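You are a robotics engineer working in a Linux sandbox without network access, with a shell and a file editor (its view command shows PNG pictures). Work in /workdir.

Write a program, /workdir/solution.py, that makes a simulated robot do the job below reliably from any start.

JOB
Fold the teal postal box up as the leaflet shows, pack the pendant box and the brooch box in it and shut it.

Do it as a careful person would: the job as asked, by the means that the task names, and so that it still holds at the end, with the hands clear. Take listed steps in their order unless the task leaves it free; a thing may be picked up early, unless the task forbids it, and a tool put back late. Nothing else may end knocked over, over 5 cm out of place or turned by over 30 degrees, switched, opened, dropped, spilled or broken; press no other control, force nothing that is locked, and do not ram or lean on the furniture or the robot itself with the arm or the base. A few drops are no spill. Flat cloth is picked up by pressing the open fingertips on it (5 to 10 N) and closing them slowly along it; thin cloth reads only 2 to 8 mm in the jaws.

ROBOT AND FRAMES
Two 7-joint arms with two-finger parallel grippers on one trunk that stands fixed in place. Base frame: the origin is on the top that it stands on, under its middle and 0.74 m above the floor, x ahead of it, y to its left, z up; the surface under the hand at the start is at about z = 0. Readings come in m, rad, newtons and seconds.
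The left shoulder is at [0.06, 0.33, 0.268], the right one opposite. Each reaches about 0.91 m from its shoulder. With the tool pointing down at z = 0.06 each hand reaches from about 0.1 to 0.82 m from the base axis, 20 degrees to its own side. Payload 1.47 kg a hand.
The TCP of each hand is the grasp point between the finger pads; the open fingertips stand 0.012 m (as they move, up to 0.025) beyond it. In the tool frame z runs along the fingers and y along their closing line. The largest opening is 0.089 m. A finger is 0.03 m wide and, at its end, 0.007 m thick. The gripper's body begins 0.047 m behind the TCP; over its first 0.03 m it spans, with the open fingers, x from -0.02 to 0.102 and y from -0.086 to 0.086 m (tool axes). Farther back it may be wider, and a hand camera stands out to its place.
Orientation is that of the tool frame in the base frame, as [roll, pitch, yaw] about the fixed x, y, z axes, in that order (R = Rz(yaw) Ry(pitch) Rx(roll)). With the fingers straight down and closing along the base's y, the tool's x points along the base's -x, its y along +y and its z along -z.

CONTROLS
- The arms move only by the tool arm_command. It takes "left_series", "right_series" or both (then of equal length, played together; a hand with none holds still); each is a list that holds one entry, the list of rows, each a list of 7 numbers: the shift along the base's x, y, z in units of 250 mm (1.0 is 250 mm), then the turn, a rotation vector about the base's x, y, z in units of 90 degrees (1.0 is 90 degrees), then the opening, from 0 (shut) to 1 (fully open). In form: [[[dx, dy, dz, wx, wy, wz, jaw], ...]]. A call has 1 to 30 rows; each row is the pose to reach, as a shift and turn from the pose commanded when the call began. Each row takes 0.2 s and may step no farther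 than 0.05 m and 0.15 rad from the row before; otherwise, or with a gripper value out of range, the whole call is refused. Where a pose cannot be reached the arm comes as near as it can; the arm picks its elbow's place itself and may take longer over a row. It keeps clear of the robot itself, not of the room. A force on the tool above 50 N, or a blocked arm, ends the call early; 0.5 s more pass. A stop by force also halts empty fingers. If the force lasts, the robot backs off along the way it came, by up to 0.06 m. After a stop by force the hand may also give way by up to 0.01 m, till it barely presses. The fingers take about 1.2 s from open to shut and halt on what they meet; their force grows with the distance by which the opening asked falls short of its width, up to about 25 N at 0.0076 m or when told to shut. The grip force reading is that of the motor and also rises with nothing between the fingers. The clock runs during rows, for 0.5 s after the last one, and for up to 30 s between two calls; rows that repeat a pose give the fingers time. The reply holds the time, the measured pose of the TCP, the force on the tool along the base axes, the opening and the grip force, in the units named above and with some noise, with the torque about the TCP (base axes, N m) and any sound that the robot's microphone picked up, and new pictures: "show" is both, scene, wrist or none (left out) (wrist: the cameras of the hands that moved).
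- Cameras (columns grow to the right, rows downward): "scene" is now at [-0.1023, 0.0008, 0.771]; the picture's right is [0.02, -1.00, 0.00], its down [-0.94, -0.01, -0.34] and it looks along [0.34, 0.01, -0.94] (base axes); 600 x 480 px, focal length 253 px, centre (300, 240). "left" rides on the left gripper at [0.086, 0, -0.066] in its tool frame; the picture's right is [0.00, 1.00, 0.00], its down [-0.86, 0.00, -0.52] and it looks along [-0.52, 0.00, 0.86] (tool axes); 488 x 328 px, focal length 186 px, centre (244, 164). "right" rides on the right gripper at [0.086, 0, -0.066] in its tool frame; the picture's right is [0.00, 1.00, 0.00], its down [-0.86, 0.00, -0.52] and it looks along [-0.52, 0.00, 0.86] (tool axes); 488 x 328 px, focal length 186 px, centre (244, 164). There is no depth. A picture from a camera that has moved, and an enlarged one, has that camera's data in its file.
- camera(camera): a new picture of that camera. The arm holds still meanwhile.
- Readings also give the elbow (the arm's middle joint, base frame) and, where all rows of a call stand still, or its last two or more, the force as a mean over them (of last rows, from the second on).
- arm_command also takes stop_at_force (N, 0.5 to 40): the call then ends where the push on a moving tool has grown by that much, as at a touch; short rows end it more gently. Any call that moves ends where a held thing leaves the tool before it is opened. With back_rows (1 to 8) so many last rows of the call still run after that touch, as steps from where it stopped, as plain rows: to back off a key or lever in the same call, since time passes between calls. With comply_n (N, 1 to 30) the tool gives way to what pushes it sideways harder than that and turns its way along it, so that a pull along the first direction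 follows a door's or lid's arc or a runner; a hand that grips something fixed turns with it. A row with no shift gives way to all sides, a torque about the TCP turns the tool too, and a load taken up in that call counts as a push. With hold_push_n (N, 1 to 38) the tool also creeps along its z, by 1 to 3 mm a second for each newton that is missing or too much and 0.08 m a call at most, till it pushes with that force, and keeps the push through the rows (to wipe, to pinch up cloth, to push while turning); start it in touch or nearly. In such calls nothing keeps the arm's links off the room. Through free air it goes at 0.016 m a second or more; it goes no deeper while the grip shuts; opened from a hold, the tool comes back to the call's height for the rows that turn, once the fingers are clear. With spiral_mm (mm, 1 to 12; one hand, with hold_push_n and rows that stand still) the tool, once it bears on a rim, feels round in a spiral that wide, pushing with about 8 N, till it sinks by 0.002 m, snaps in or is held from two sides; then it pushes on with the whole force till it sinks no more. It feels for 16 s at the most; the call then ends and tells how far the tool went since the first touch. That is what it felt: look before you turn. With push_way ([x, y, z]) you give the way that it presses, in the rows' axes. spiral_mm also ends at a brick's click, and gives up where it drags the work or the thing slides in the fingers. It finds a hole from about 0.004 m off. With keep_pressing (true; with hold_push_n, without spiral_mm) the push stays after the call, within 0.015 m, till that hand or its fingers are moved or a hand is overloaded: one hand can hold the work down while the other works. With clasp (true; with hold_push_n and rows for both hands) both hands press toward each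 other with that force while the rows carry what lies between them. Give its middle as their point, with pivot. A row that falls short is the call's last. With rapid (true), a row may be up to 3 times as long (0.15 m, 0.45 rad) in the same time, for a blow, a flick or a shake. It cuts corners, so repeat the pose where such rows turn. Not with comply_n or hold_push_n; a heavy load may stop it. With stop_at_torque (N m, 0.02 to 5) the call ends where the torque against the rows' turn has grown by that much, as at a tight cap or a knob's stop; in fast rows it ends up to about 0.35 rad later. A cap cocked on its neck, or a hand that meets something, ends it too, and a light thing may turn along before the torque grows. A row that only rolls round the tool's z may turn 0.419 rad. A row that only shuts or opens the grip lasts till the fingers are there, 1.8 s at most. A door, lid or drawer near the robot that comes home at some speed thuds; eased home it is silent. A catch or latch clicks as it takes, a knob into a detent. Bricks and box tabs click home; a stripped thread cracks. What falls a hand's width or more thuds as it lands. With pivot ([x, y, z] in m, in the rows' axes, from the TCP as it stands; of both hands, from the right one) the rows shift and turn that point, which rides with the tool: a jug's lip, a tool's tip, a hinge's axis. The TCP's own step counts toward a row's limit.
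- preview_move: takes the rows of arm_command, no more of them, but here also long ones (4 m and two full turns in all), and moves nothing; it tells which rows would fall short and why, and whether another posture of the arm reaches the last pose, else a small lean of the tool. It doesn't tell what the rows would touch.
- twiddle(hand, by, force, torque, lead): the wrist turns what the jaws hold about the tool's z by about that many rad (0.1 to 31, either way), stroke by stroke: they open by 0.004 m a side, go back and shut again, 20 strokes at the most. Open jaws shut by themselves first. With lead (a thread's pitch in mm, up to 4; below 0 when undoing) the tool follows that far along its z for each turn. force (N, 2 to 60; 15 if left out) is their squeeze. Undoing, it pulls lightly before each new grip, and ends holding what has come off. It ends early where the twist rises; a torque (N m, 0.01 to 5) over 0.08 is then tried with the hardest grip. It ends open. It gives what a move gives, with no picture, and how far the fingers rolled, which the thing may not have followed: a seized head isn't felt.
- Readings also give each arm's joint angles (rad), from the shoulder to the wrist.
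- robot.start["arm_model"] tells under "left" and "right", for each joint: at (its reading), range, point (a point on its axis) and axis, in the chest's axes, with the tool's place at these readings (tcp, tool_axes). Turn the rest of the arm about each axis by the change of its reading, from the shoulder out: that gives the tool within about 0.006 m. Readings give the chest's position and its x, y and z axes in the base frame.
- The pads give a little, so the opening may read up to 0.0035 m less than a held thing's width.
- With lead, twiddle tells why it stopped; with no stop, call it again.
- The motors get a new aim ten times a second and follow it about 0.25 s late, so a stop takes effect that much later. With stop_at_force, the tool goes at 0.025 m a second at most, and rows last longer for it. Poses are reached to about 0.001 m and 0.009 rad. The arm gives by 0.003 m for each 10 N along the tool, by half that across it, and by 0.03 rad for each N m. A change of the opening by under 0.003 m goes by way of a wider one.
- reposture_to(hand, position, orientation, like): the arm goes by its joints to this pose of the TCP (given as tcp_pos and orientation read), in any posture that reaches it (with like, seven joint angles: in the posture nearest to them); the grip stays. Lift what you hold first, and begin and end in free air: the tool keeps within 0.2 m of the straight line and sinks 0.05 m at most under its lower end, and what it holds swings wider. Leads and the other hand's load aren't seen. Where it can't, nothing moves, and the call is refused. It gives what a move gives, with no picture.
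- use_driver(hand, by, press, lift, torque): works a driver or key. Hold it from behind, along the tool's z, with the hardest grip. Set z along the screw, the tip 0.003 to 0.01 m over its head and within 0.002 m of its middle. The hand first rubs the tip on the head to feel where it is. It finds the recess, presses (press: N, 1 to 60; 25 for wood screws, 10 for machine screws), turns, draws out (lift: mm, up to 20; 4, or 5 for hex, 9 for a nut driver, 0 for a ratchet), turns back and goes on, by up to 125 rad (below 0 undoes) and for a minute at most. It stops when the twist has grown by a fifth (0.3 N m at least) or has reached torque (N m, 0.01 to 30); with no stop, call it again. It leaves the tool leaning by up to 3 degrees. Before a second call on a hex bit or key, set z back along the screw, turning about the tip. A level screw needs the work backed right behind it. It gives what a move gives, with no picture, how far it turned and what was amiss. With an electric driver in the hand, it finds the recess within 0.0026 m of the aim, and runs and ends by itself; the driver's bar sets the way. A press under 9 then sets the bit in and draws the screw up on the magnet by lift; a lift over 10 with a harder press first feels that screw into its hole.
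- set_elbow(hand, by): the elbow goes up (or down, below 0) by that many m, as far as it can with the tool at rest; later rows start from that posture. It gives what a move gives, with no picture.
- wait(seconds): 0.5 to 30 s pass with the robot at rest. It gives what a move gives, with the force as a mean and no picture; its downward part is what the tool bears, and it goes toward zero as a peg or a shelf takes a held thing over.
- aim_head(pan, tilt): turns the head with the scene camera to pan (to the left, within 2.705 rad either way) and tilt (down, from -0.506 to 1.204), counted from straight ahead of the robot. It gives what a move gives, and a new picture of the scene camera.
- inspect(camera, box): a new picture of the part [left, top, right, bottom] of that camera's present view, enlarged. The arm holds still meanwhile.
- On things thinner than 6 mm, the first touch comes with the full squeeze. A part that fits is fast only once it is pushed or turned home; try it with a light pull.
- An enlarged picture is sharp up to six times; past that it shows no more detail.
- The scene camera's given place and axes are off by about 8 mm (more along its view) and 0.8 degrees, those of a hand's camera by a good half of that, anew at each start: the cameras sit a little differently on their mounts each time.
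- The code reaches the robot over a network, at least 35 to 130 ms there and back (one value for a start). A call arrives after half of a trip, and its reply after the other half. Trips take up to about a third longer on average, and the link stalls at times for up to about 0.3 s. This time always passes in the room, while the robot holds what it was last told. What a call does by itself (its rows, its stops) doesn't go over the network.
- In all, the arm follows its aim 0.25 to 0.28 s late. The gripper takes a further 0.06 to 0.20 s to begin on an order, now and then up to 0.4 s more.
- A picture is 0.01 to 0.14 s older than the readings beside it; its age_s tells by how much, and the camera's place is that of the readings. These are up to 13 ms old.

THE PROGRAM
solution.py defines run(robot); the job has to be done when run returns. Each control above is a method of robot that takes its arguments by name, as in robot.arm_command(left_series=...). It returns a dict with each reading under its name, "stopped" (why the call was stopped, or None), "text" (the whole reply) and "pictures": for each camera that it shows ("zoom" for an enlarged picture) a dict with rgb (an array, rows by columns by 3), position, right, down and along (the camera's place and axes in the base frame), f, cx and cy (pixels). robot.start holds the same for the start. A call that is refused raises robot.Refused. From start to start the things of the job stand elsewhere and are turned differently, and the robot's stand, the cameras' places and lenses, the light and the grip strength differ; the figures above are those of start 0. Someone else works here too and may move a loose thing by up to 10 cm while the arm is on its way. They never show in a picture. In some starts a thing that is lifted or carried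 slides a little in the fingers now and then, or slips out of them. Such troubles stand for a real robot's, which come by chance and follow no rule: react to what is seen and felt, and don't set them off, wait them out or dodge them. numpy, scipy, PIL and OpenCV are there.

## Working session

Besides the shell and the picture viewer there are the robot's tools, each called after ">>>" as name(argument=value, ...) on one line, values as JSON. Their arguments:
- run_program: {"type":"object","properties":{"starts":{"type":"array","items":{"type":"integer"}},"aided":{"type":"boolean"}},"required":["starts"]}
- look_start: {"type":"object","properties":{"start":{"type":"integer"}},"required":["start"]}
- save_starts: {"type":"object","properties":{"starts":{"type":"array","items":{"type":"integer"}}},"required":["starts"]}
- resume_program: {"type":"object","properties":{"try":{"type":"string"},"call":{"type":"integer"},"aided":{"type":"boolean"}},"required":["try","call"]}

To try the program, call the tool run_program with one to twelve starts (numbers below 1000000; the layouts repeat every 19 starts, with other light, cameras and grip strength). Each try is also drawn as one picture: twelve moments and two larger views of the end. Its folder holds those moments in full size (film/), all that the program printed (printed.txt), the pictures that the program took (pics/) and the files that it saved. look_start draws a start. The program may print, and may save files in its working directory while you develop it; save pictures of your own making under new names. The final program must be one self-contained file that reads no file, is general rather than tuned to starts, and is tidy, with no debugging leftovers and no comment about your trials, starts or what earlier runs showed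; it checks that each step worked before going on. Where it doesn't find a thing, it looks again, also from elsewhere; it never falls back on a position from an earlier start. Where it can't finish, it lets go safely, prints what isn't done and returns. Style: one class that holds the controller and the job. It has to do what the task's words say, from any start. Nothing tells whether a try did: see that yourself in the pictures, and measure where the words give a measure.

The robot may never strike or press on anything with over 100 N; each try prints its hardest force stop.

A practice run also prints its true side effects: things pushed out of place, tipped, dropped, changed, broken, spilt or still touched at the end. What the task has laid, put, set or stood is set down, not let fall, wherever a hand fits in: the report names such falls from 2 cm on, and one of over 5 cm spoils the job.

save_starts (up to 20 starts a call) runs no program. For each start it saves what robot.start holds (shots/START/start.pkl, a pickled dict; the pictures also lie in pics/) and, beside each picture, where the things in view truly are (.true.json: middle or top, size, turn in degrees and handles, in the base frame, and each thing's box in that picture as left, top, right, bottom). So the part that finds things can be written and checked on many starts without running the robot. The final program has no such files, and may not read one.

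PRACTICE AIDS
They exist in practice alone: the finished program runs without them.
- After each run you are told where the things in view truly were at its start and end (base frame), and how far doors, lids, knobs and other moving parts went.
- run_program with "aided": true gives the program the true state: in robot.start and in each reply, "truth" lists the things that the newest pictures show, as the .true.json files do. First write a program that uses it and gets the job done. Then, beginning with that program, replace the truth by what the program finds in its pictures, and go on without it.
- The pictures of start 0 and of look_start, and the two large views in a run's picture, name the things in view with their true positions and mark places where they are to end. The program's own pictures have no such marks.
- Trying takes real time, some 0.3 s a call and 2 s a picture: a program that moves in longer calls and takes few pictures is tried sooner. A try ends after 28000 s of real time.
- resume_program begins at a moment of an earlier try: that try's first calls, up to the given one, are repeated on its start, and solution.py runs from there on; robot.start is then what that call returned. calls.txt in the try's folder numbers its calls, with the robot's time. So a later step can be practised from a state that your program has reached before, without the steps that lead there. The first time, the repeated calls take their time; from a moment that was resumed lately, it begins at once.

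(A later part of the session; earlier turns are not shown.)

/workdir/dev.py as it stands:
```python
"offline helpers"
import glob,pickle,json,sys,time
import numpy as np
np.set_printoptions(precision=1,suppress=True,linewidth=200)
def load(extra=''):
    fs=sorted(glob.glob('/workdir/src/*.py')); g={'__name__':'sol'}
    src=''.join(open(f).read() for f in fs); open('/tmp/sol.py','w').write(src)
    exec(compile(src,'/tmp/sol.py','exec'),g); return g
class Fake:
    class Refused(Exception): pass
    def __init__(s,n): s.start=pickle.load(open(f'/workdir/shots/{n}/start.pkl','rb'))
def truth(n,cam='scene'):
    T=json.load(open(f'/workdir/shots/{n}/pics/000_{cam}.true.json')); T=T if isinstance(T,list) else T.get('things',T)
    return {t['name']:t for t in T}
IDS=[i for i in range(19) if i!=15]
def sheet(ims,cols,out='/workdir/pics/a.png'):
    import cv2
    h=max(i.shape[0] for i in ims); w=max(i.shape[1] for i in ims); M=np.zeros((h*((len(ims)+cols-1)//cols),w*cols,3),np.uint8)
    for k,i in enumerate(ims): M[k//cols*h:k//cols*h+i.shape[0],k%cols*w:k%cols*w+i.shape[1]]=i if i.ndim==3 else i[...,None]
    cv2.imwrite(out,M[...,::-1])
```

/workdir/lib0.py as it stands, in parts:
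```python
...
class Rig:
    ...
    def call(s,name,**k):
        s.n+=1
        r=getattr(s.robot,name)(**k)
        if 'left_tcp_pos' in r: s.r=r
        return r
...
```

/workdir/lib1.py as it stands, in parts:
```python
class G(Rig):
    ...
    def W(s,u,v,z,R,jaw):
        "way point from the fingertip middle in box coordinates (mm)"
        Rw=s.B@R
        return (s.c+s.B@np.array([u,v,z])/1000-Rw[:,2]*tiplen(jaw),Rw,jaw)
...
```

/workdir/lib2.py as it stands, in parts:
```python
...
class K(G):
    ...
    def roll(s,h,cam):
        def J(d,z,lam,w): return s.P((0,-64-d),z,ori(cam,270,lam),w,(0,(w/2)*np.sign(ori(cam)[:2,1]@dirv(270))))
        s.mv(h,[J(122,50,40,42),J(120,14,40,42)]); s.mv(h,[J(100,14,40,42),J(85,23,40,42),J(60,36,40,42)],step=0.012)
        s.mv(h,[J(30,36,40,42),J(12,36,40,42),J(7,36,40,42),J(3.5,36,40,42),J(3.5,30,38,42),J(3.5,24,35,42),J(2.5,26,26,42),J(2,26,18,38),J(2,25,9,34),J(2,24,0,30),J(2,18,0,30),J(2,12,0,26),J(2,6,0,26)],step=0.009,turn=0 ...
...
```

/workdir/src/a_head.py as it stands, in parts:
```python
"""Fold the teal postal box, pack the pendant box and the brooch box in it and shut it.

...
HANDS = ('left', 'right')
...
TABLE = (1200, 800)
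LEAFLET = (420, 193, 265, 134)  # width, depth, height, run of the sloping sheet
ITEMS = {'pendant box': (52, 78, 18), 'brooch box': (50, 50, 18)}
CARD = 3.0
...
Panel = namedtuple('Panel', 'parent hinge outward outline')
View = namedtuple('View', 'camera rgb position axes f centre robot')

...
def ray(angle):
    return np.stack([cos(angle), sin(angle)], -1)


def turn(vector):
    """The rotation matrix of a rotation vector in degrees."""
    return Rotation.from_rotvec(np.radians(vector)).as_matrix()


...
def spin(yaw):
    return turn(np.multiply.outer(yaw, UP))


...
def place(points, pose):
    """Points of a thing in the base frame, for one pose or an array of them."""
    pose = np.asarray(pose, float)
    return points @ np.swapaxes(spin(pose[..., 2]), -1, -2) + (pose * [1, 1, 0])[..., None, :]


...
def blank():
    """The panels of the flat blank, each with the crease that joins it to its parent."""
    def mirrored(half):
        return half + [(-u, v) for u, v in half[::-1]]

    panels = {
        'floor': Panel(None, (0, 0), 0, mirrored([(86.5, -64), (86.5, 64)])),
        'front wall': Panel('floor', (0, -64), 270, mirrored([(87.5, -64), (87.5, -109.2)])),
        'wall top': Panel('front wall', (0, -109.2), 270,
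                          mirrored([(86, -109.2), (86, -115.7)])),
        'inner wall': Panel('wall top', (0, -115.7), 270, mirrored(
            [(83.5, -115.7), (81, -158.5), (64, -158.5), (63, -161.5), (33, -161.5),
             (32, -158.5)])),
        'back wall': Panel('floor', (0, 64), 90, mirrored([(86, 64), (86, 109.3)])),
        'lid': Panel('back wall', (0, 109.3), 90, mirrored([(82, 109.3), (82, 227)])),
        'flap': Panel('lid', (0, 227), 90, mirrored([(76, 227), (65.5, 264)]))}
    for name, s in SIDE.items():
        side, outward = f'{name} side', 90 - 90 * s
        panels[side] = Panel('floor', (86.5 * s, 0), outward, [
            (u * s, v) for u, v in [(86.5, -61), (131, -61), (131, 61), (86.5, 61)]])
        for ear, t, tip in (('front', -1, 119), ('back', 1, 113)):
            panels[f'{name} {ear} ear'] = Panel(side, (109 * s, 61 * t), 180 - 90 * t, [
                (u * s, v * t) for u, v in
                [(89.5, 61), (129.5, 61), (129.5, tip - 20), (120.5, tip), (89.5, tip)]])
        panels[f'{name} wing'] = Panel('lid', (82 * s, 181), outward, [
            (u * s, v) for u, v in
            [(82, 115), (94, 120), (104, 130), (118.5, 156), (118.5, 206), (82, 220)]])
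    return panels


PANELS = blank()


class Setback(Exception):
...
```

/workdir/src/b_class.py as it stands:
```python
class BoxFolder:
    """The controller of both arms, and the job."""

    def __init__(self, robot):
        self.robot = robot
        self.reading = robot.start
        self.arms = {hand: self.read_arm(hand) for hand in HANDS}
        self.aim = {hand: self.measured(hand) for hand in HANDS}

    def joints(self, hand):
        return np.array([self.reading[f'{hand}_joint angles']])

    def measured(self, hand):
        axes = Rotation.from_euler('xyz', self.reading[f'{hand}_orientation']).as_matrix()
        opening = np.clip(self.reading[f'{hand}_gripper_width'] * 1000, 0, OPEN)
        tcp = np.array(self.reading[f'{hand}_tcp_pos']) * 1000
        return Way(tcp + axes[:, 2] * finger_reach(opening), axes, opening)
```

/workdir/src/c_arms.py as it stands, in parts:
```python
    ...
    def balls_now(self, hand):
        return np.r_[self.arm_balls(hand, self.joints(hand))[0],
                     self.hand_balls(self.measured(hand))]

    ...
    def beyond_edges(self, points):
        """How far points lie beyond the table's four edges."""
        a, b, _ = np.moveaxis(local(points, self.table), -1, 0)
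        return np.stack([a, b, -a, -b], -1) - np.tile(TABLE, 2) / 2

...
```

View /workdir/pics/a.png

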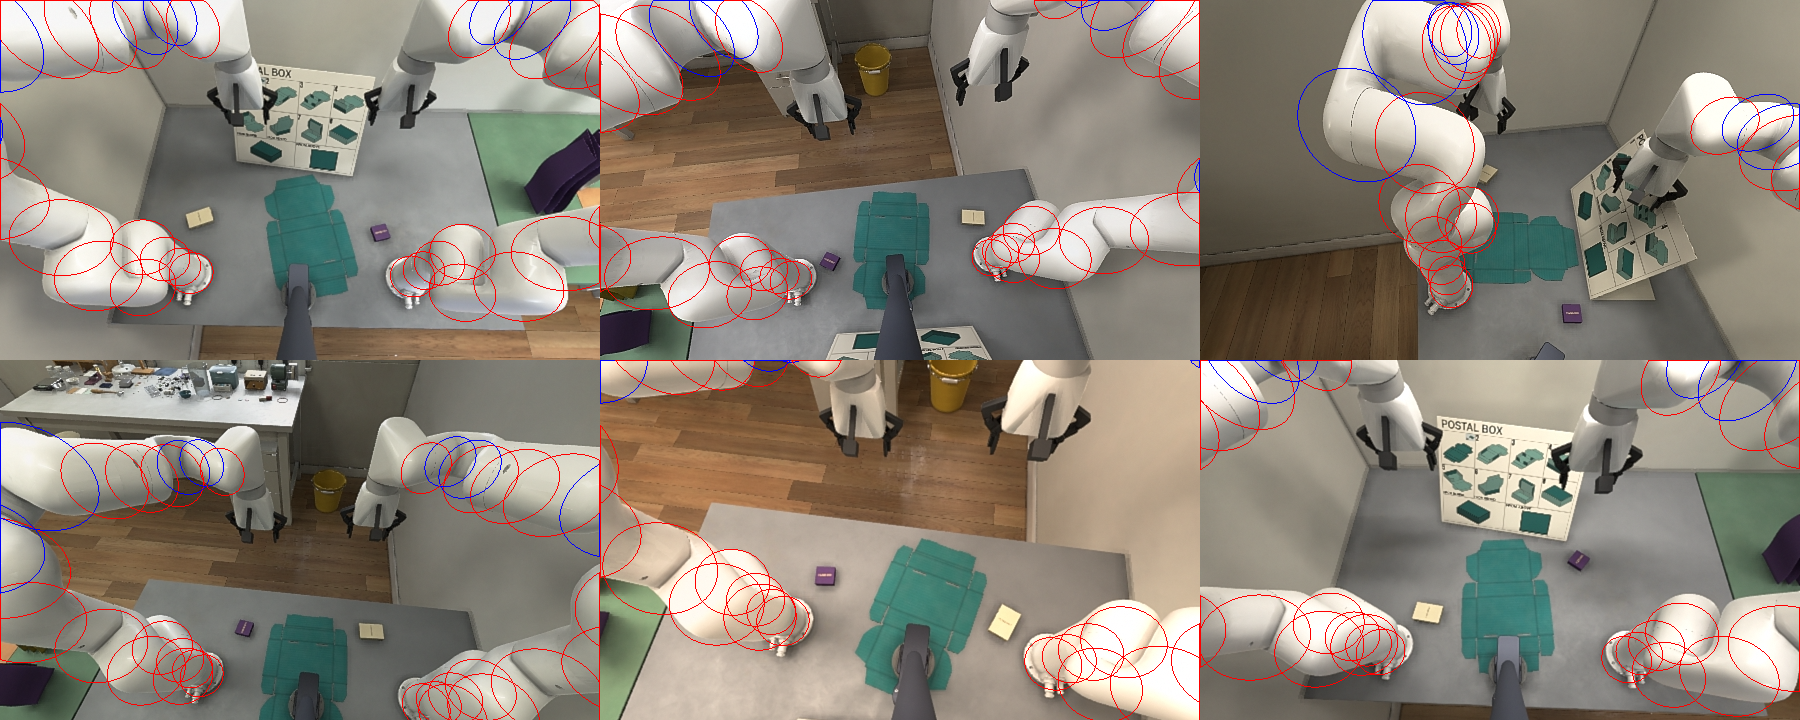

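```bash
cd /workdir && cat > t2.py <<'E'
from dev import *; import cv2
S=load(); np.set_printoptions(precision=2)
ims=[]
for n in IDS:
    r=Fake(n); T=truth(n); p=r.start['pictures']['scene']; im=cv2.GaussianBlur(p['rgb'].astype('f4'),(0,0),1)+6
    A=np.array([p['right'],p['down'],p['along']])
    def px(P): c=(np.array(P)-p['position'])@A.T; return (np.array([300,240])+p['f']*c[:2]/c[2]).round().astype(int)
    ch=np.log(im[...,[0,2]]/im[...,1:2]); L=im[...,1]
    teal=ch[...,0]<-0.5; lab=cv2.connectedComponents(teal.astype('u1'))[1]; big=lab==np.argmax(np.bincount(lab[teal])); d=cv2.distanceTransform((~big).astype('u1'),2,3); ring=(d>4)&(d<14)
    ref=np.median(ch[ring],0); l0=np.median(L[ring]); c=ch-ref
    def box(k,key):
        if k not in T: return '-'
        l,t,rr,b=T[k]['box']; cc=c[t:b,l:rr].reshape(-1,2); ll=L[t:b,l:rr].ravel(); i=np.argsort(key(cc,ll))[:len(ll)//4]
        return f'{np.median(cc[i],0)} {np.median(ll[i])/l0:.2f}'
    print(n,f'ref{ref} {l0:.0f} teal{np.median(c[big],0)} pend',box('pendant box',lambda c,l:-l),'bro',box('brooch box',lambda c,l:-c[:,1]),'leaf',box('postal box leaflet',lambda c,l:-l))
    if n in(0,6,7,10,13,14):
        ims.append(np.clip(np.dstack([128+c[...,0]*500,128-c.sum(-1)*250,128+c[...,1]*500]),0,255).astype('u1'))
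sheet(ims,3)
E
python3 t2.py
```

```text
0 ref[-0.02 -0.02] 131 teal[-0.67 -0.02] pend [ 0.09 -0.22] 1.52 bro [0.3 0.4] 0.60 leaf [ 0.04 -0.08] 1.59
1 ref[ 0.01 -0.03] 105 teal[-0.66 -0.02] pend [ 0.08 -0.19] 1.53 bro [0.32 0.43] 0.54 leaf -
2 ref[ 0.01 -0.05] 129 teal[-0.67 -0.02] pend [ 0.07 -0.2 ] 1.65 bro [0.3 0.4] 0.58 leaf [ 0.03 -0.07] 1.74
3 ref[ 0.03 -0.05] 139 teal[-0.67 -0.02] pend [ 0.08 -0.21] 1.54 bro [0.32 0.43] 0.49 leaf [ 0.05 -0.08] 1.34
4 ref[-0.01  0.01] 117 teal[-0.66 -0.02] pend [ 0.09 -0.2 ] 1.62 bro [0.34 0.44] 0.51 leaf -
5 ref[ 0.02 -0.06] 104 teal[-0.66 -0.02] pend [ 0.08 -0.19] 1.68 bro [0.32 0.42] 0.47 leaf [ 0.04 -0.08] 1.77
6 ref[ 0.01 -0.04] 123 teal[-0.67 -0.02] pend [ 0.07 -0.17] 1.26 bro [0.34 0.46] 0.53 leaf [ 0.04 -0.09] 1.26
7 ref[ 0.05 -0.08] 143 teal[-0.67 -0.02] pend [ 0.04 -0.2 ] 1.62 bro [0.34 0.46] 0.57 leaf -
8 ref[-0.02 -0.03] 103 teal[-0.66 -0.03] pend [ 0.08 -0.19] 1.58 bro [0.32 0.42] 0.60 leaf -Traceback (most recent call last):
  File "/workdir/t2.py", line 15, in <module>
    print(n,f'ref{ref} {l0:.0f} teal{np.median(c[big],0)} pend',box('pendant box',lambda c,l:-l),'bro',box('brooch box',lambda c,l:-c[:,1]),'leaf',box('postal box leaflet',lambda c,l:-l))
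                                                                ~~~^^^^^^^^^^^^^^^^^^^^^^^^^^^^^
  File "/workdir/t2.py", line 13, in box
    l,t,rr,b=T[k]['box']; cc=c[t:b,l:rr].reshape(-1,2); ll=L[t:b,l:rr].ravel(); i=np.argsort(key(cc,ll))[:len(ll)//4]
             ~~~~^^^^^^^
KeyError: 'box'
```

View /workdir/pics/a.png

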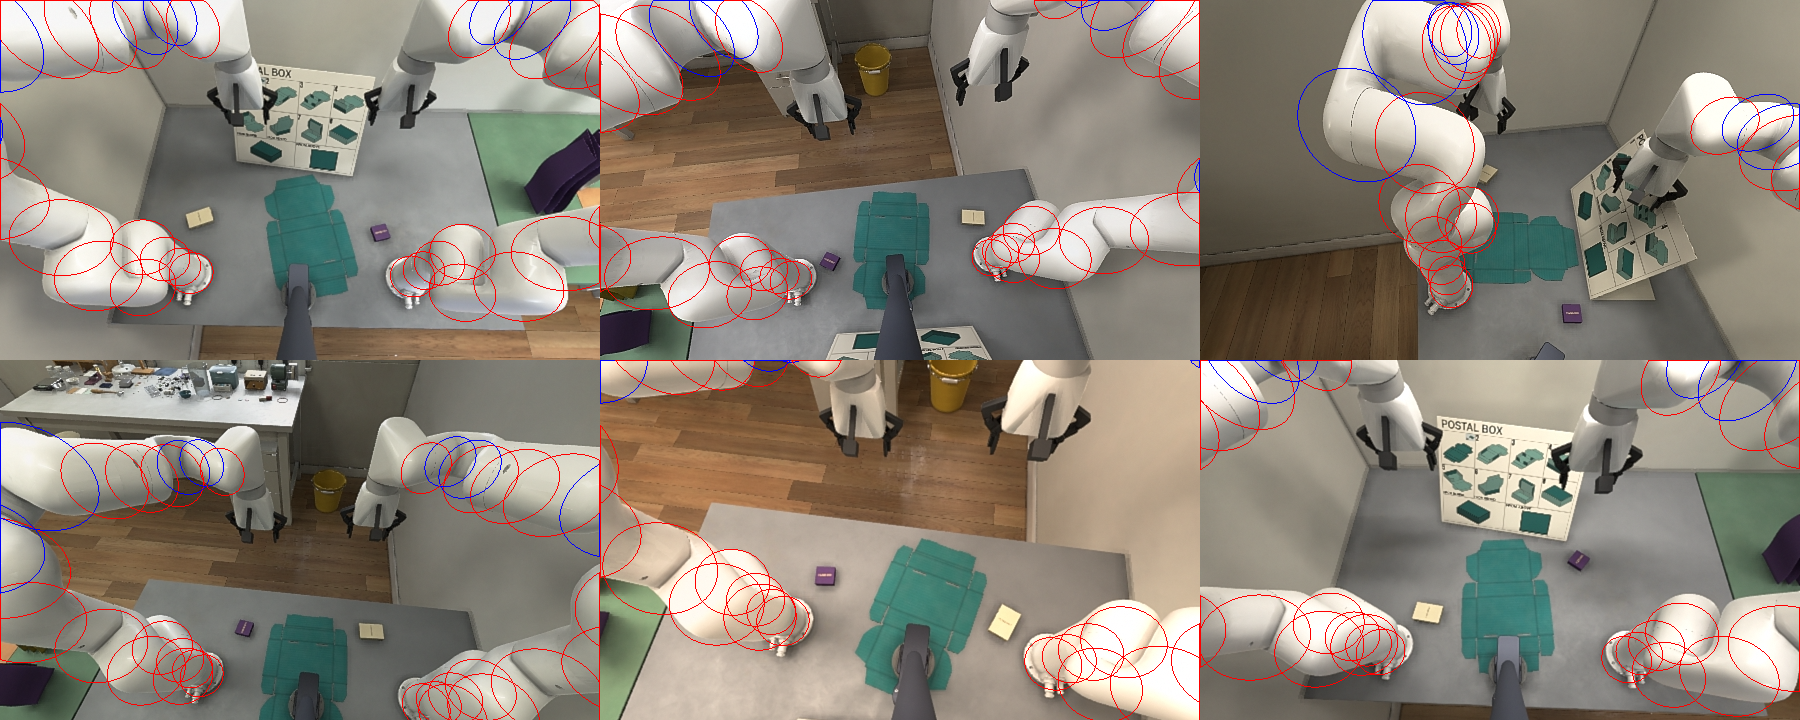

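```bash
cd /workdir && sed -i "s/if k not in T: return '-'/if 'box' not in T.get(k,{}): return '-'/" t2.py && python3 t2.py | tail -9
```

```text
9 ref[ 0.03 -0.04] 142 teal[-0.65 -0.02] pend - bro [0.27 0.36] 0.60 leaf [ 0.04 -0.09] 1.49
10 ref[ 0.07 -0.08] 152 teal[-0.67 -0.02] pend [-0.03 -0.16] 1.64 bro [0.33 0.45] 0.58 leaf -
11 ref[ 0.05 -0.08] 98 teal[-0.67 -0.02] pend [ 0.07 -0.17] 1.48 bro [0.32 0.44] 0.58 leaf -
12 ref[ 0.05 -0.1 ] 99 teal[-0.67 -0.02] pend [ 0.09 -0.21] 1.52 bro [0.33 0.42] 0.53 leaf -
13 ref[-0.02 -0.01] 127 teal[-0.67 -0.02] pend [ 0.08 -0.2 ] 1.49 bro [0.35 0.47] 0.47 leaf -
14 ref[ 0.01 -0.06] 113 teal[-0.67 -0.02] pend [ 0.08 -0.19] 1.51 bro [0.31 0.42] 0.54 leaf [ 0.04 -0.08] 1.09
16 ref[ 0.01 -0.03] 147 teal[-0.67 -0.02] pend [ 0.06 -0.19] 1.61 bro [0.33 0.44] 0.40 leaf [ 0.03 -0.08] 1.64
17 ref[ 0.03 -0.06] 127 teal[-0.67 -0.02] pend [ 0.08 -0.21] 1.58 bro [0.32 0.44] 0.42 leaf -
18 ref[ 0.05 -0.05] 131 teal[-0.67 -0.02] pend [ 0.08 -0.21] 1.55 bro [0.32 0.44] 0.55 leaf -
```

View /workdir/pics/a.png

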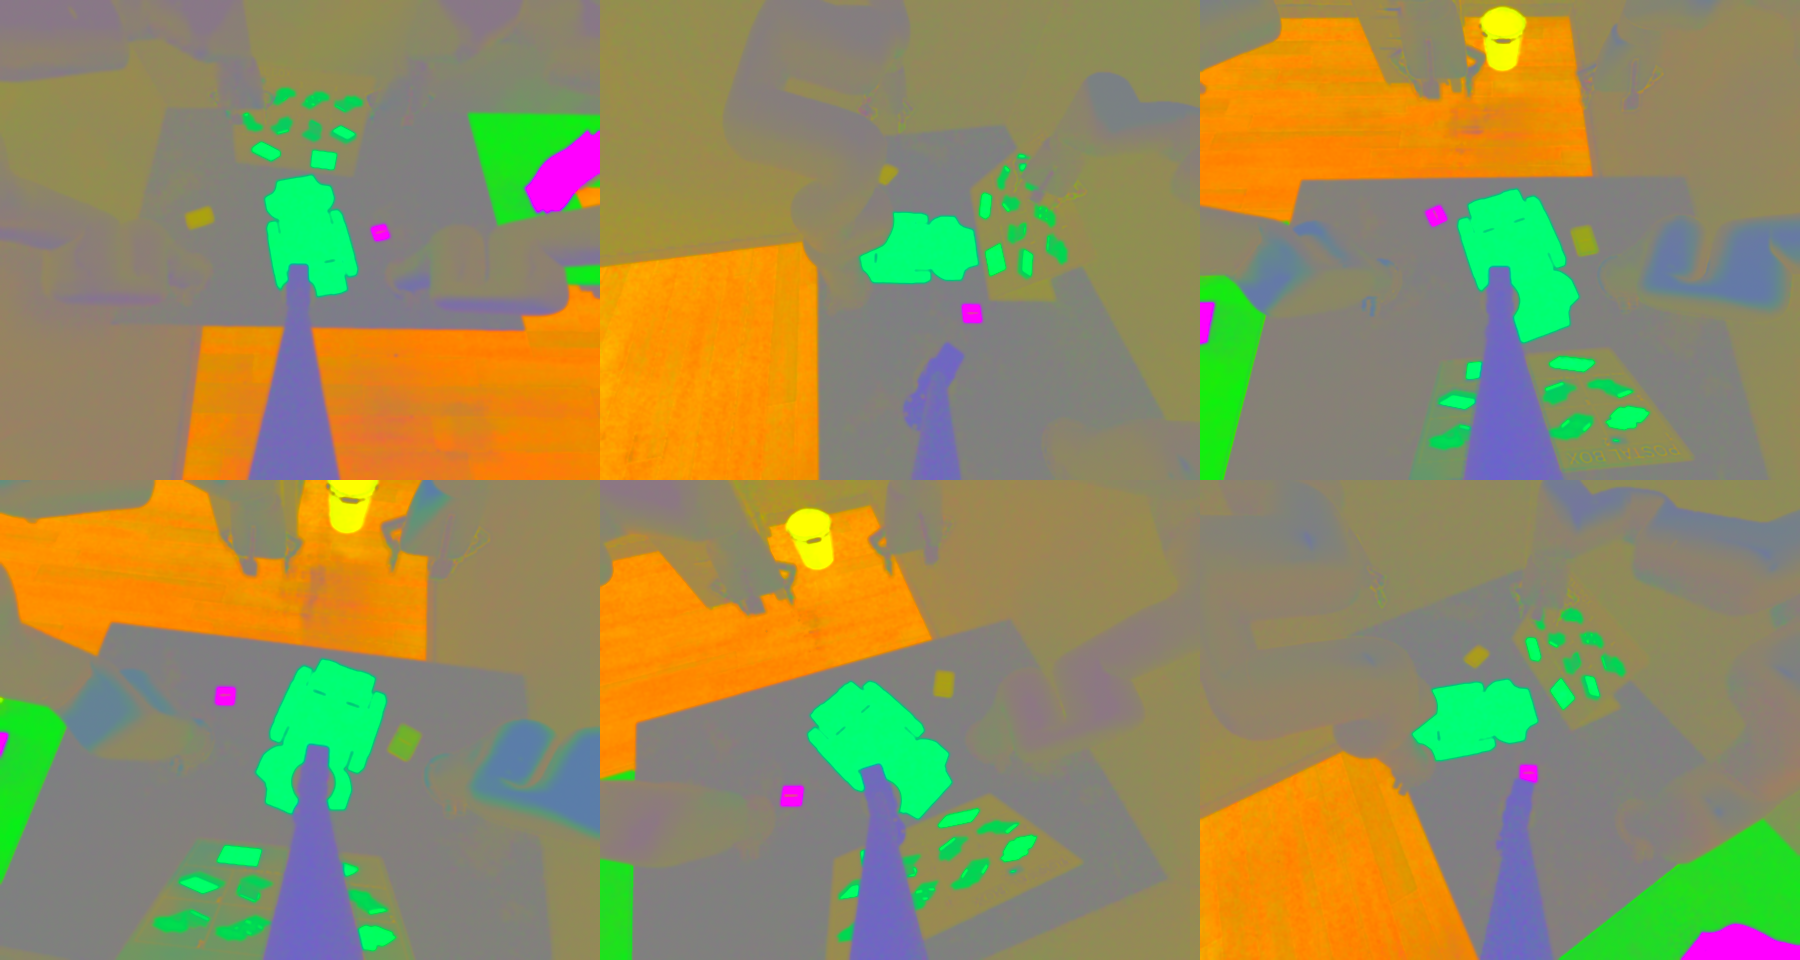

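```bash
cd /workdir && python3 - <<'E'
s=open('src/a_head.py').read()
s=s.replace("View = namedtuple('View', 'camera rgb position axes f centre robot')","Solid = namedtuple('Solid', 'planes cut edges points')\nView = namedtuple('View', 'camera position axes f centre shape colours hidden')")
s=s.replace("""        'floor': Panel(None, (0, 0), 0, mirrored([(86.5, -64), (86.5, 64)])),""","""        'floor': Panel(None, (0, 64), 270, mirrored([(86.5, -64), (86.5, 64)])),""")
s=s.replace("""        'inner wall': Panel('wall top', (0, -115.7), 270, mirrored(
            [(83.5, -115.7), (81, -158.5), (64, -158.5), (63, -161.5), (33, -161.5),
             (32, -158.5)])),""","""        'inner wall': Panel('wall top', (0, -115.7), 270,
                            mirrored([(83.5, -115.7), (81, -158.5)])),""")
s=s.replace('''PANELS = blank()

''','''def solid(outline, height, creases=()):
    """A convex prism: its planes, which of them show cut card, and samples of its shape."""
    corners = np.array(outline, float)
    planes, cut, edges = [(0, 0, 1, height), (0, 0, -1, 0)], [False, False], []
    for first, second in zip(corners, np.roll(corners, -1, 0)):
        length = np.linalg.norm(second - first)
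        along = (second - first) / length
        normal = np.array([along[1], -along[0]])
        normal *= np.sign(normal @ (first - corners.mean(0)))
        planes.append((*normal, 0, normal @ first))
        cut.append(bool(creases) and not any(
            np.abs((np.array([first, second]) - hinge) @ ray(outward)).max() < 0.1
            for hinge, outward in creases))
        count = int(length / 4) + 1
        edges += [(*(first + along * length * (i + 0.5) / count), z, *along, 0)
                  for i in range(count) for z in (0, height)]
    low, high = corners.min(0), corners.max(0)
    grid = np.array(list(itertools.product(
        *(np.linspace(a + 1, b - 1, int((b - a) / 18) + 2) for a, b in zip(low, high)), [height])))
    planes = np.array(planes, float)
    inside = (grid @ planes[:, :3].T <= planes[:, 3]).all(1)
    return Solid(planes, np.array(cut), np.array(edges), grid[inside])


PANELS = blank()
SOLIDS = {name: solid(panel.outline, CARD, [(other.hinge, other.outward)
                                            for other in PANELS.values()
                                            if other is panel or other.parent == name])
          for name, panel in PANELS.items()}
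SOLIDS.update({name: solid([(a / 2, b / 2), (-a / 2, b / 2), (-a / 2, -b / 2), (a / 2, -b / 2)], c)
               for name, (a, b, c) in ITEMS.items()})

''')
open('src/a_head.py','w').write(s)
E
cat > src/d_shape.py <<'E'
    # The shapes of the things

    def frames(self, thing, pose, folds=None):
        """The axes and origin, in the base frame, of each rigid part of a thing."""
        whole = spin(pose[2]), np.array([pose[0], pose[1], 0.0])
        if thing != 'postal box':
            return {thing: whole}
        folds = {**self.folds, **(folds or {})}
        folds['floor'] = folds['back wall'] if self.reared else 0
        frames = {}
        for name, panel in PANELS.items():
            axes, origin = frames.get(panel.parent, whole)
            bent = axes @ turn(folds[name] * np.r_[ray(panel.outward - 90), 0])
            frames[name] = bent, origin + (axes - bent) @ [*panel.hinge, CARD / 2]
        return frames

    def surface(self, thing, pose=(0, 0, 0), folds=None):
        return np.concatenate([SOLIDS[name].points @ axes.T + origin
                               for name, (axes, origin) in self.frames(thing, pose, folds).items()])

    @staticmethod
    def shows_face(frames, eye, rays):
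        """Which rays first meet a coloured face, rather than a cut edge or nothing."""
        depth, face = np.full(len(rays), np.inf), np.zeros(len(rays), bool)
        for name, (axes, origin) in frames.items():
            planes = SOLIDS[name].planes
            normals = planes[:, :3] @ axes.T
            rate = rays @ normals.T + 1e-12
            reach = (planes[:, 3] - normals @ (eye - origin)) / rate
            entries = np.where(rate < 0, reach, -np.inf)
            entry = entries.max(1)
            hit = (entry > 0) & (entry < np.minimum(depth, np.where(rate > 0, reach, np.inf).min(1)))
            depth[hit] = entry[hit]
            face[hit] = ~SOLIDS[name].cut[entries[hit].argmax(1)]
        return face

E
cat > src/e_vision.py <<'E'
    # Vision

    def eye(self, view, mount=None):
        """A camera's place and axes, corrected for the way it sits on its mount."""
        mount = self.mounts[view.camera] if mount is None else mount
        return view.position + mount[3:] @ view.axes, turn(mount[:3]) @ view.axes

    def project(self, view, points, mount=None):
        position, axes = self.eye(view, mount)
        seen = (points - position) @ axes.T
        return view.centre + view.f * seen[..., :2] / np.maximum(seen[..., 2:], 1e-3)

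    def rays(self, view, pixels=None):
        if pixels is None:
            pixels = np.stack(np.indices(view.shape)[::-1], -1)
        flat = (pixels - view.centre) / view.f
        rays = np.concatenate([flat, np.ones_like(flat[..., :1])], -1) @ self.eye(view)[1]
        return rays / np.linalg.norm(rays, axis=-1, keepdims=True)

    def on_table(self, view):
        """Which pixels look toward the table top."""
        position, rays = self.eye(view)[0], self.rays(view)
        ground = position - rays * position[2] / np.minimum(rays[..., 2:], -1e-3)
        return self.beyond_edges(ground).max(-1) < -10

    @staticmethod
    def sample(image, pixels, outside=0):
        flat = np.clip(pixels, -1e4, 1e4).reshape(-1, 2)
        return ndimage.map_coordinates(image, flat.T[::-1], np.float32, order=1, cval=outside
                                       ).reshape(pixels.shape[:-1])

    def see(self, camera, picture=None):
        """A picture as maps of the colours that matter, and of what the robot hides."""
        picture = picture or self.call('camera', camera=camera)['pictures'][camera]
        view = View(camera, np.array(picture['position']) * 1000,
                    np.array([picture[axis] for axis in ('right', 'down', 'along')]),
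                    picture['f'], np.array([picture['cx'], picture['cy']]) - 0.5,
                    picture['rgb'].shape[:2], None, None)
        position, rays = self.eye(view)[0], self.rays(view).astype(np.float32)
        balls = [ball for hand in HANDS for ball in self.balls_now(hand)]
        balls += [(0, 0, z, 22) for z in range(20, 680, 20)]
        balls += [(x, 0, 105, 33) for x in range(-80, 60, 25)] + [(0, 0, 5, 56)]
        hidden = np.zeros(view.shape, bool)
        for *middle, radius in balls:
            middle = np.float32(middle - position)
            if middle @ middle > (radius + 15) ** 2:
                hidden |= rays @ middle > np.sqrt(middle @ middle - (radius + 2) ** 2)

        rgb = cv2.GaussianBlur(picture['rgb'].astype(np.float32), (0, 0), 0.7) + 6
        tint = np.log(rgb[..., [0, 2]] / rgb[..., 1:2])
        plain = (np.abs(tint).max(-1) < 0.2) & ~hidden & (rgb.max(-1) < 255)
        top = plain & self.on_table(view)
        if top.sum() > 2000:
            self.greys[camera] = np.median(tint[top], 0), np.median(rgb[top, 1])
        grey, brightness = self.greys[camera]
        red, blue = np.moveaxis(tint - grey, -1, 0)
        dark = (rgb.max(-1) < 0.3 * brightness) & (np.maximum(abs(red), abs(blue)) < 0.2)
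        hidden |= ndimage.binary_dilation(ndimage.binary_opening(dark, iterations=2), iterations=3)
        soft_red, soft_blue = (cv2.GaussianBlur(part, (0, 0), 1.2) for part in (red, blue))
        pale = (np.abs(soft_red - 0.02) < 0.07) & (rgb.max(-1) < 258)
        colours = {
            'postal box': np.clip((blue - red - 2 * np.abs(blue)) / 0.5 - 0.05, 0, 1),
            'pendant box': np.clip((-blue - 0.04) / 0.13, 0, 1) * (np.abs(red - 0.03) < 0.16),
            'brooch box': np.clip(np.minimum(red / 0.28, blue / 0.36), 0, 1),
            'grey': pale & (np.abs(soft_blue) < 0.035),
            'beige': pale & (np.abs(soft_blue + 0.1) < 0.055),
            'green': (soft_red < -0.12) & (soft_blue < -0.15),
            'wood': (soft_red > 0.12) & (soft_blue < -0.2)}
        return view._replace(colours={k: v.astype(np.float32) for k, v in colours.items()},
                             hidden=hidden)

    def covered(self, view, points, grow):
        """The pixels of the convex shape spanned by some points."""
        mask = np.zeros(view.shape, np.uint8)
        pixels = self.project(view, points)
        pixels = pixels[np.abs(pixels).max(1) < 1e4]
        if len(pixels) > 2:
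            cv2.fillConvexPoly(mask, cv2.convexHull(pixels.round().astype(np.int32)), 1)
        return cv2.dilate(mask, np.ones((2 * grow + 1,) * 2)) > 0

    def leaflet_points(self, steps=21):
        width, _, height, run = LEAFLET
        return np.array([(a * width, b * run, b * height) for a in np.linspace(-0.5, 0.5, steps)
                         for b in np.linspace(0, 1, steps * 2 // 3)])

    def masked(self, view, thing):
        """The view with the other known things hidden too."""
        hidden = view.hidden.copy()
        if self.leaflet is not None:
            hidden |= self.covered(view, place(self.leaflet_points(), self.leaflet), 2)
        for item in ITEMS:
            if item != thing and self.poses.get(item) is not None:
                hidden |= self.covered(view, self.surface(item, self.poses[item]), 4)
        return view._replace(hidden=hidden)

    def search(self, evidence, points, middle, spans, steps):
        """The pose that puts points on the best evidence in the views, and how good that is."""
        best, spans, steps = np.array(middle, float), np.array(spans), np.array(steps, float)
        for level in range(3):
            poses = best + np.array(list(itertools.product(
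                *(step * np.arange(-(span // step), span // step + 1)
                  for span, step in zip(spans, steps)))))
            few = points[::max(1, len(points) * len(poses) // 3_000_000)]
            scores = np.zeros(len(poses))
            for view, image in evidence:
                distance = np.linalg.norm(view.position - [best[0], best[1], 0])
                image = cv2.GaussianBlur(np.float32(image), (0, 0),
                                         0.5 + 0.4 * steps[0] * view.f / distance)
                scores += self.sample(image, self.project(view, place(few, poses))).mean(1)
            best, spans, steps = poses[scores.argmax()], 1.4 * steps, steps / 3
        return best, scores.max()

    def find_table(self, views):
        """The table top, and how high whatever stands beyond each of its edges."""
        cell, half = 8, 150
        ground = np.dstack([*(np.indices((2 * half + 1,) * 2)[::-1] - half) * cell,
                            np.zeros((2 * half + 1,) * 2)])
        seen = {colour: np.max([self.sample(view.colours[colour] * ~view.hidden,
                                            self.project(view, ground)) for view in views], 0)
                for colour in ('grey', 'beige', 'green', 'wood')}
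        evidence = seen['grey'] - 0.7 * seen['beige'] - 2 * (seen['green'] + seen['wood'])
        fits = []
        for yaw in range(0, 180):
            twist = cv2.getRotationMatrix2D((half, half), yaw, 1)
            sums = cv2.blur(cv2.warpAffine(evidence, twist, evidence.shape),
                            (TABLE[0] // cell + 1, TABLE[1] // cell + 1),
                            borderType=cv2.BORDER_CONSTANT)
            _, score, _, spot = cv2.minMaxLoc(sums)
            fits.append((score, *(spin(yaw)[:2, :2] @ (np.array(spot) - half) * cell), yaw))
        self.table = np.array(max(fits)[1:])
        beyond = self.beyond_edges(ground)
        for edge in range(4):
            strip = (np.abs(beyond[..., edge] - 90) < 60) & (np.sort(beyond)[..., -2] < 0)
            wall, bench, drop = (seen[colour][strip].sum() for colour in ('beige', 'green', 'wood'))
            self.edge_heights[edge] = -1000 if drop > max(wall, bench) else \
                250 if bench > wall else 3000

    def find_leaflet(self, views):
        evidence = []
        for view in views:
            sheet = np.maximum(view.colours['beige'], view.colours['postal box'])
            image = np.where(self.on_table(view), sheet, view.colours['postal box'])
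            image -= view.colours['grey'] + view.colours['green'] + view.colours['wood']
            known = ~view.hidden & ~self.covered(view, self.surface('postal box', self.pose), 1)
            evidence.append((view, image * known))
        pose, score = self.search(evidence, self.leaflet_points(), self.table,
                                  (560, 560, 180), (35, 35, 12))
        self.leaflet = pose if score > 0.1 else None

    def find(self, thing, views):
        """Search the whole table for a thing; its pose, or None."""
        views, evidence, blobs = [self.masked(view, thing) for view in views], [], []
        points = self.surface(thing)
        for view in views:
            colour = view.colours[thing] * (self.on_table(view) | (thing == 'postal box'))
            evidence.append((view, (2 * colour - 1) * ~view.hidden))
            solidly = ndimage.binary_opening(colour * ~view.hidden > 0.6, iterations=2)
            _, _, stats, middles = cv2.connectedComponentsWithStats(np.uint8(solidly))
            position = self.eye(view)[0]
            for area, line in zip(stats[1:, 4], self.rays(view, middles[1:])):
                reach = (points[:, 2].mean() - position[2]) / line[2]
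                blobs.append((area * reach ** 2, position + reach * line))
        size = np.abs(points[:, :2]).max()
        fits = [self.search(evidence, points, (*middle[:2], 0), (0.6 * size, 0.6 * size, 180),
                            (size / 14 + 2, size / 14 + 2, 10))
                for _, middle in sorted(blobs, key=lambda blob: -blob[0])[:3]]
        fits = [self.refine(thing, views, pose) for pose, score in fits if score > 0.15]
        pose, _, quality = max(fits, key=lambda fit: fit[2], default=(None, None, 0))
        return pose if quality > 0.5 else None

    def outline(self, view, frames):
        """Samples of a thing's edges at which its colour should begin or end in a view."""
        names = np.concatenate([[name] * len(SOLIDS[name].edges) for name in frames])
        edges = np.concatenate([SOLIDS[name].edges for name in frames])
        pixels = self.project(view, self.carried(frames, names, edges[:, :3]))
        along = self.project(view, self.carried(frames, names, edges[:, :3] + edges[:, 3:])) - pixels
        across = along[:, ::-1] * [1, -1] / (np.linalg.norm(along, axis=1, keepdims=True) + 1e-9)
        keep = np.flatnonzero(self.sample(view.hidden, pixels, 1) < 0.01)
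        ahead, behind = (self.shows_face(frames, self.eye(view)[0],
                                         self.rays(view, pixels[keep] + s * across[keep]))
                         for s in (0.6, -0.6))
        across[keep[behind]] *= -1
        keep = keep[ahead != behind]
        return names[keep], edges[keep, :3], pixels[keep], across[keep]

    @staticmethod
    def carried(frames, names, points):
        moved = np.empty_like(points)
        for name, (axes, origin) in frames.items():
            mine = names == name
            moved[mine] = points[mine] @ axes.T + origin
        return moved

    def match(self, view, thing, pixels, inward, reach):
        """How far inward the colour really begins at each sample, and how sharply."""
        shifts = np.arange(-reach - 2, reach + 2.1, 0.5)
        line = pixels[:, None] + shifts[:, None] * inward[:, None]
        profile = self.sample(view.colours[thing], line, np.nan)
        profile[self.sample(view.hidden, line) > 0] = np.nan
        rise, shifts = np.nan_to_num(profile[:, 4:] - profile[:, :-4]), shifts[2:-2]
        peak = (rise * np.exp(-0.5 * (shifts / reach) ** 2))[:, 2:-2].argmax(1) + 2
        weights = np.maximum(rise, 1e-6) ** 2 * (np.abs(shifts - shifts[peak, None]) < 1.6)
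        return weights @ shifts / weights.sum(1), rise[np.arange(len(peak)), peak]

    def refine(self, thing, views, pose, free=(), calibrate=False, reaches=(12, 6, 3, 2)):
        """Fit a thing's pose and free creases, and maybe the mounts, to the edges in views.

        Gives the pose, the creases' angles and the share of the edges that were met.
        """
        cameras = sorted({view.camera for view in views}) if calibrate else []
        start = np.r_[pose, [self.folds[name] for name in free]]
        start = np.concatenate([start] + [np.zeros(6) for _ in cameras])
        doubt = np.r_[15, 15, 8, [8] * len(free), np.tile([0.5] * 3 + [5] * 3, len(cameras))]
        values = start.copy()
        count = 3 + len(free)

        def frames(values):
            return self.frames(thing, values[:3], dict(zip(free, values[3:count])))

        def misses(values, samples):
            mounts, now = dict(zip(cameras, values[count:].reshape(-1, 6))), frames(values)
            return np.concatenate([
                ((self.project(view, self.carried(now, names, points), mounts.get(view.camera))
                  - targets) * inward).sum(1) for view, names, points, targets, inward in samples])

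        for reach in reaches:
            samples, expected = [], 1
            self.mounts.update(zip(cameras, values[count:].reshape(-1, 6)))
            for view in views:
                names, points, pixels, inward = self.outline(view, frames(values))
                shift, rise = self.match(view, thing, pixels, inward, reach)
                met, expected = rise > 0.15, expected + len(names)
                samples.append((view, names[met], points[met],
                                (pixels + shift[:, None] * inward)[met], inward[met]))
            miss = misses(values, samples)
            rates = np.stack([(misses(values + step, samples) - miss) / step.sum()
                              for step in np.diag(doubt / 100)], 1)
            step = np.zeros(len(values))
            for _ in range(8):
                weights = 0.25 / (1 + ((miss + rates @ step) * 4 / reach) ** 2)
                step = -np.linalg.solve((rates.T * weights) @ rates + np.diag(doubt ** -2.0),
                                        (rates.T * weights) @ miss + (values - start) / doubt ** 2)
            values = values + step
        self.mounts.update(zip(cameras, values[count:].reshape(-1, 6)))
        quality = (np.abs(miss + rates @ step) < 1.2).sum() / max(expected, 25)
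        return values[:3], dict(zip(free, values[3:count])), quality

    def likeliest(self, views, shapes):
        """Which of some shapes (angles of creases) the postal box shows in the views."""
        def support(shape):
            frames, total = self.frames('postal box', self.pose, shape), 0
            for view in views:
                _, _, pixels, inward = self.outline(view, frames)
                rise = self.match(view, 'postal box', pixels, inward, 1.5)[1]
                total += (np.minimum(rise, 0.4) - 0.15).sum()
            return total
        return max(shapes, key=support)

E
python3 - <<'E'
s=open('/workdir/src/b_class.py').read()
s=s.replace("""        self.aim = {hand: self.measured(hand) for hand in HANDS}
""","""        self.aim = {hand: self.measured(hand) for hand in HANDS}
        self.mounts = {camera: np.zeros(6) for camera in ('scene', *HANDS)}
        self.greys = {camera: (np.zeros(2), 120) for camera in self.mounts}
        self.table = np.array([100.0, 0.0, 90.0])
        self.edge_heights = np.zeros(4)
        self.leaflet = None
        self.poses = {}
        self.folds = dict.fromkeys(PANELS, 0.0)
        self.reared = False

    @property
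    def pose(self):
        return self.poses['postal box']
""")
open('/workdir/src/b_class.py','w').write(s)
E
cat > t3.py <<'E'
from dev import *; import cv2
S=load(); ims=[]; W={}
for n in IDS:
    t0=time.time(); r=Fake(n); T=truth(n); g=S['BoxFolder'](r); p=r.start['pictures']['scene']; v=g.see('scene',p)
    g.find_table([v]); v=g.see('scene',p); g.poses['postal box']=g.find('postal box',[v]); t1=time.time()
    def err(k,pose,per=360,off=0):
        if pose is None: return 'NONE'
        if k not in T: return '?'+str(pose)
        d=pose-np.r_[np.array(T[k]['centre'][:2])*1000+off,T[k]['yaw']]; d[2]=S['wrap'](d[2],per); return d
    e=err('teal postal box',g.pose)
    tp=np.r_[np.array(T['teal postal box']['centre'][:2])*1000,T['teal postal box']['yaw']]
    g.find_leaflet([v])
    for k in S['ITEMS']: g.poses[k]=g.find(k,[v])
    lf=None if g.leaflet is None else g.leaflet+np.r_[S['ray'](g.leaflet[2]+90)*96.5,0]
    print(n,g.table,g.edge_heights//1000,'box',e,'leaf',err('postal box leaflet',lf,180),'p',err('pendant box',g.poses['pendant box'],180),'b',err('brooch box',g.poses['brooch box'],90),f'{t1-t0:.1f} {time.time()-t1:.1f}')
    W[n]=dict(table=g.table,edge_heights=g.edge_heights,leaflet=g.leaflet,poses={**g.poses,**{k:np.r_[np.array(T[k]['centre'][:2])*1000,T[k]['yaw']] for k in S['ITEMS']}})
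    if n in(0,3,6,7,8,9):
        im=p['rgb'].copy(); im[v.hidden]//=2
        for P in (S['place'](np.array([[600,400,0],[-600,400,0],[-600,-400,0],[600,-400,0]]),g.table),S['place'](np.array([[210,0,0],[-210,0,0],[-210,134,265],[210,134,265]]),g.leaflet)):
            cv2.polylines(im,[g.project(v,P).round().astype('i4')],True,(255,0,0))
        ims.append(im)
sheet(ims,3); pickle.dump(W,open('worlds.pkl','wb'))
E
python3 t3.py
```

```text
0 [312. -48.  90.] [ 3. -1.  0.  3.] box [-3.2  6.9 -0. ] leaf [28.1 93.6 81.3] p [-1.  11.  -1.1] b [-3.3  7.2 -2.1] 2.1 0.5
1 [ 24. 104.  90.] [ 0.  3.  3. -1.] box [ 2.3 -7.5 -0.8] leaf ?[-218.3   27.4  -84.7] p [-1.7 -6.9 -1.7] b [ 6.6 -6.7 -1.6] 1.8 0.4
2 [312. -80.  90.] [ 3. -1.  0.  3.] box [ -6.7 -13.   -0.2] leaf [ -72.7 -180.4   38. ] p [ -6.7 -11.7  -1.5] b [ -6.8 -13.9   1.3] 1.9 0.5Traceback (most recent call last):
  File "/workdir/t3.py", line 12, in <module>
    g.find_leaflet([v])
    ~~~~~~~~~~~~~~^^^^^
  File "/tmp/sol.py", line 520, in find_leaflet
    known = ~view.hidden & ~self.covered(view, self.surface('postal box', self.pose), 1)
                                               ~~~~~~~~~~~~^^^^^^^^^^^^^^^^^^^^^^^^^
  File "/tmp/sol.py", line 359, in surface
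    for name, (axes, origin) in self.frames(thing, pose, folds).items()])
                                ~~~~~~~~~~~^^^^^^^^^^^^^^^^^^^^
  File "/tmp/sol.py", line 345, in frames
    whole = spin(pose[2]), np.array([pose[0], pose[1], 0.0])
                 ~~~~^^^
TypeError: 'NoneType' object is not subscriptable
```

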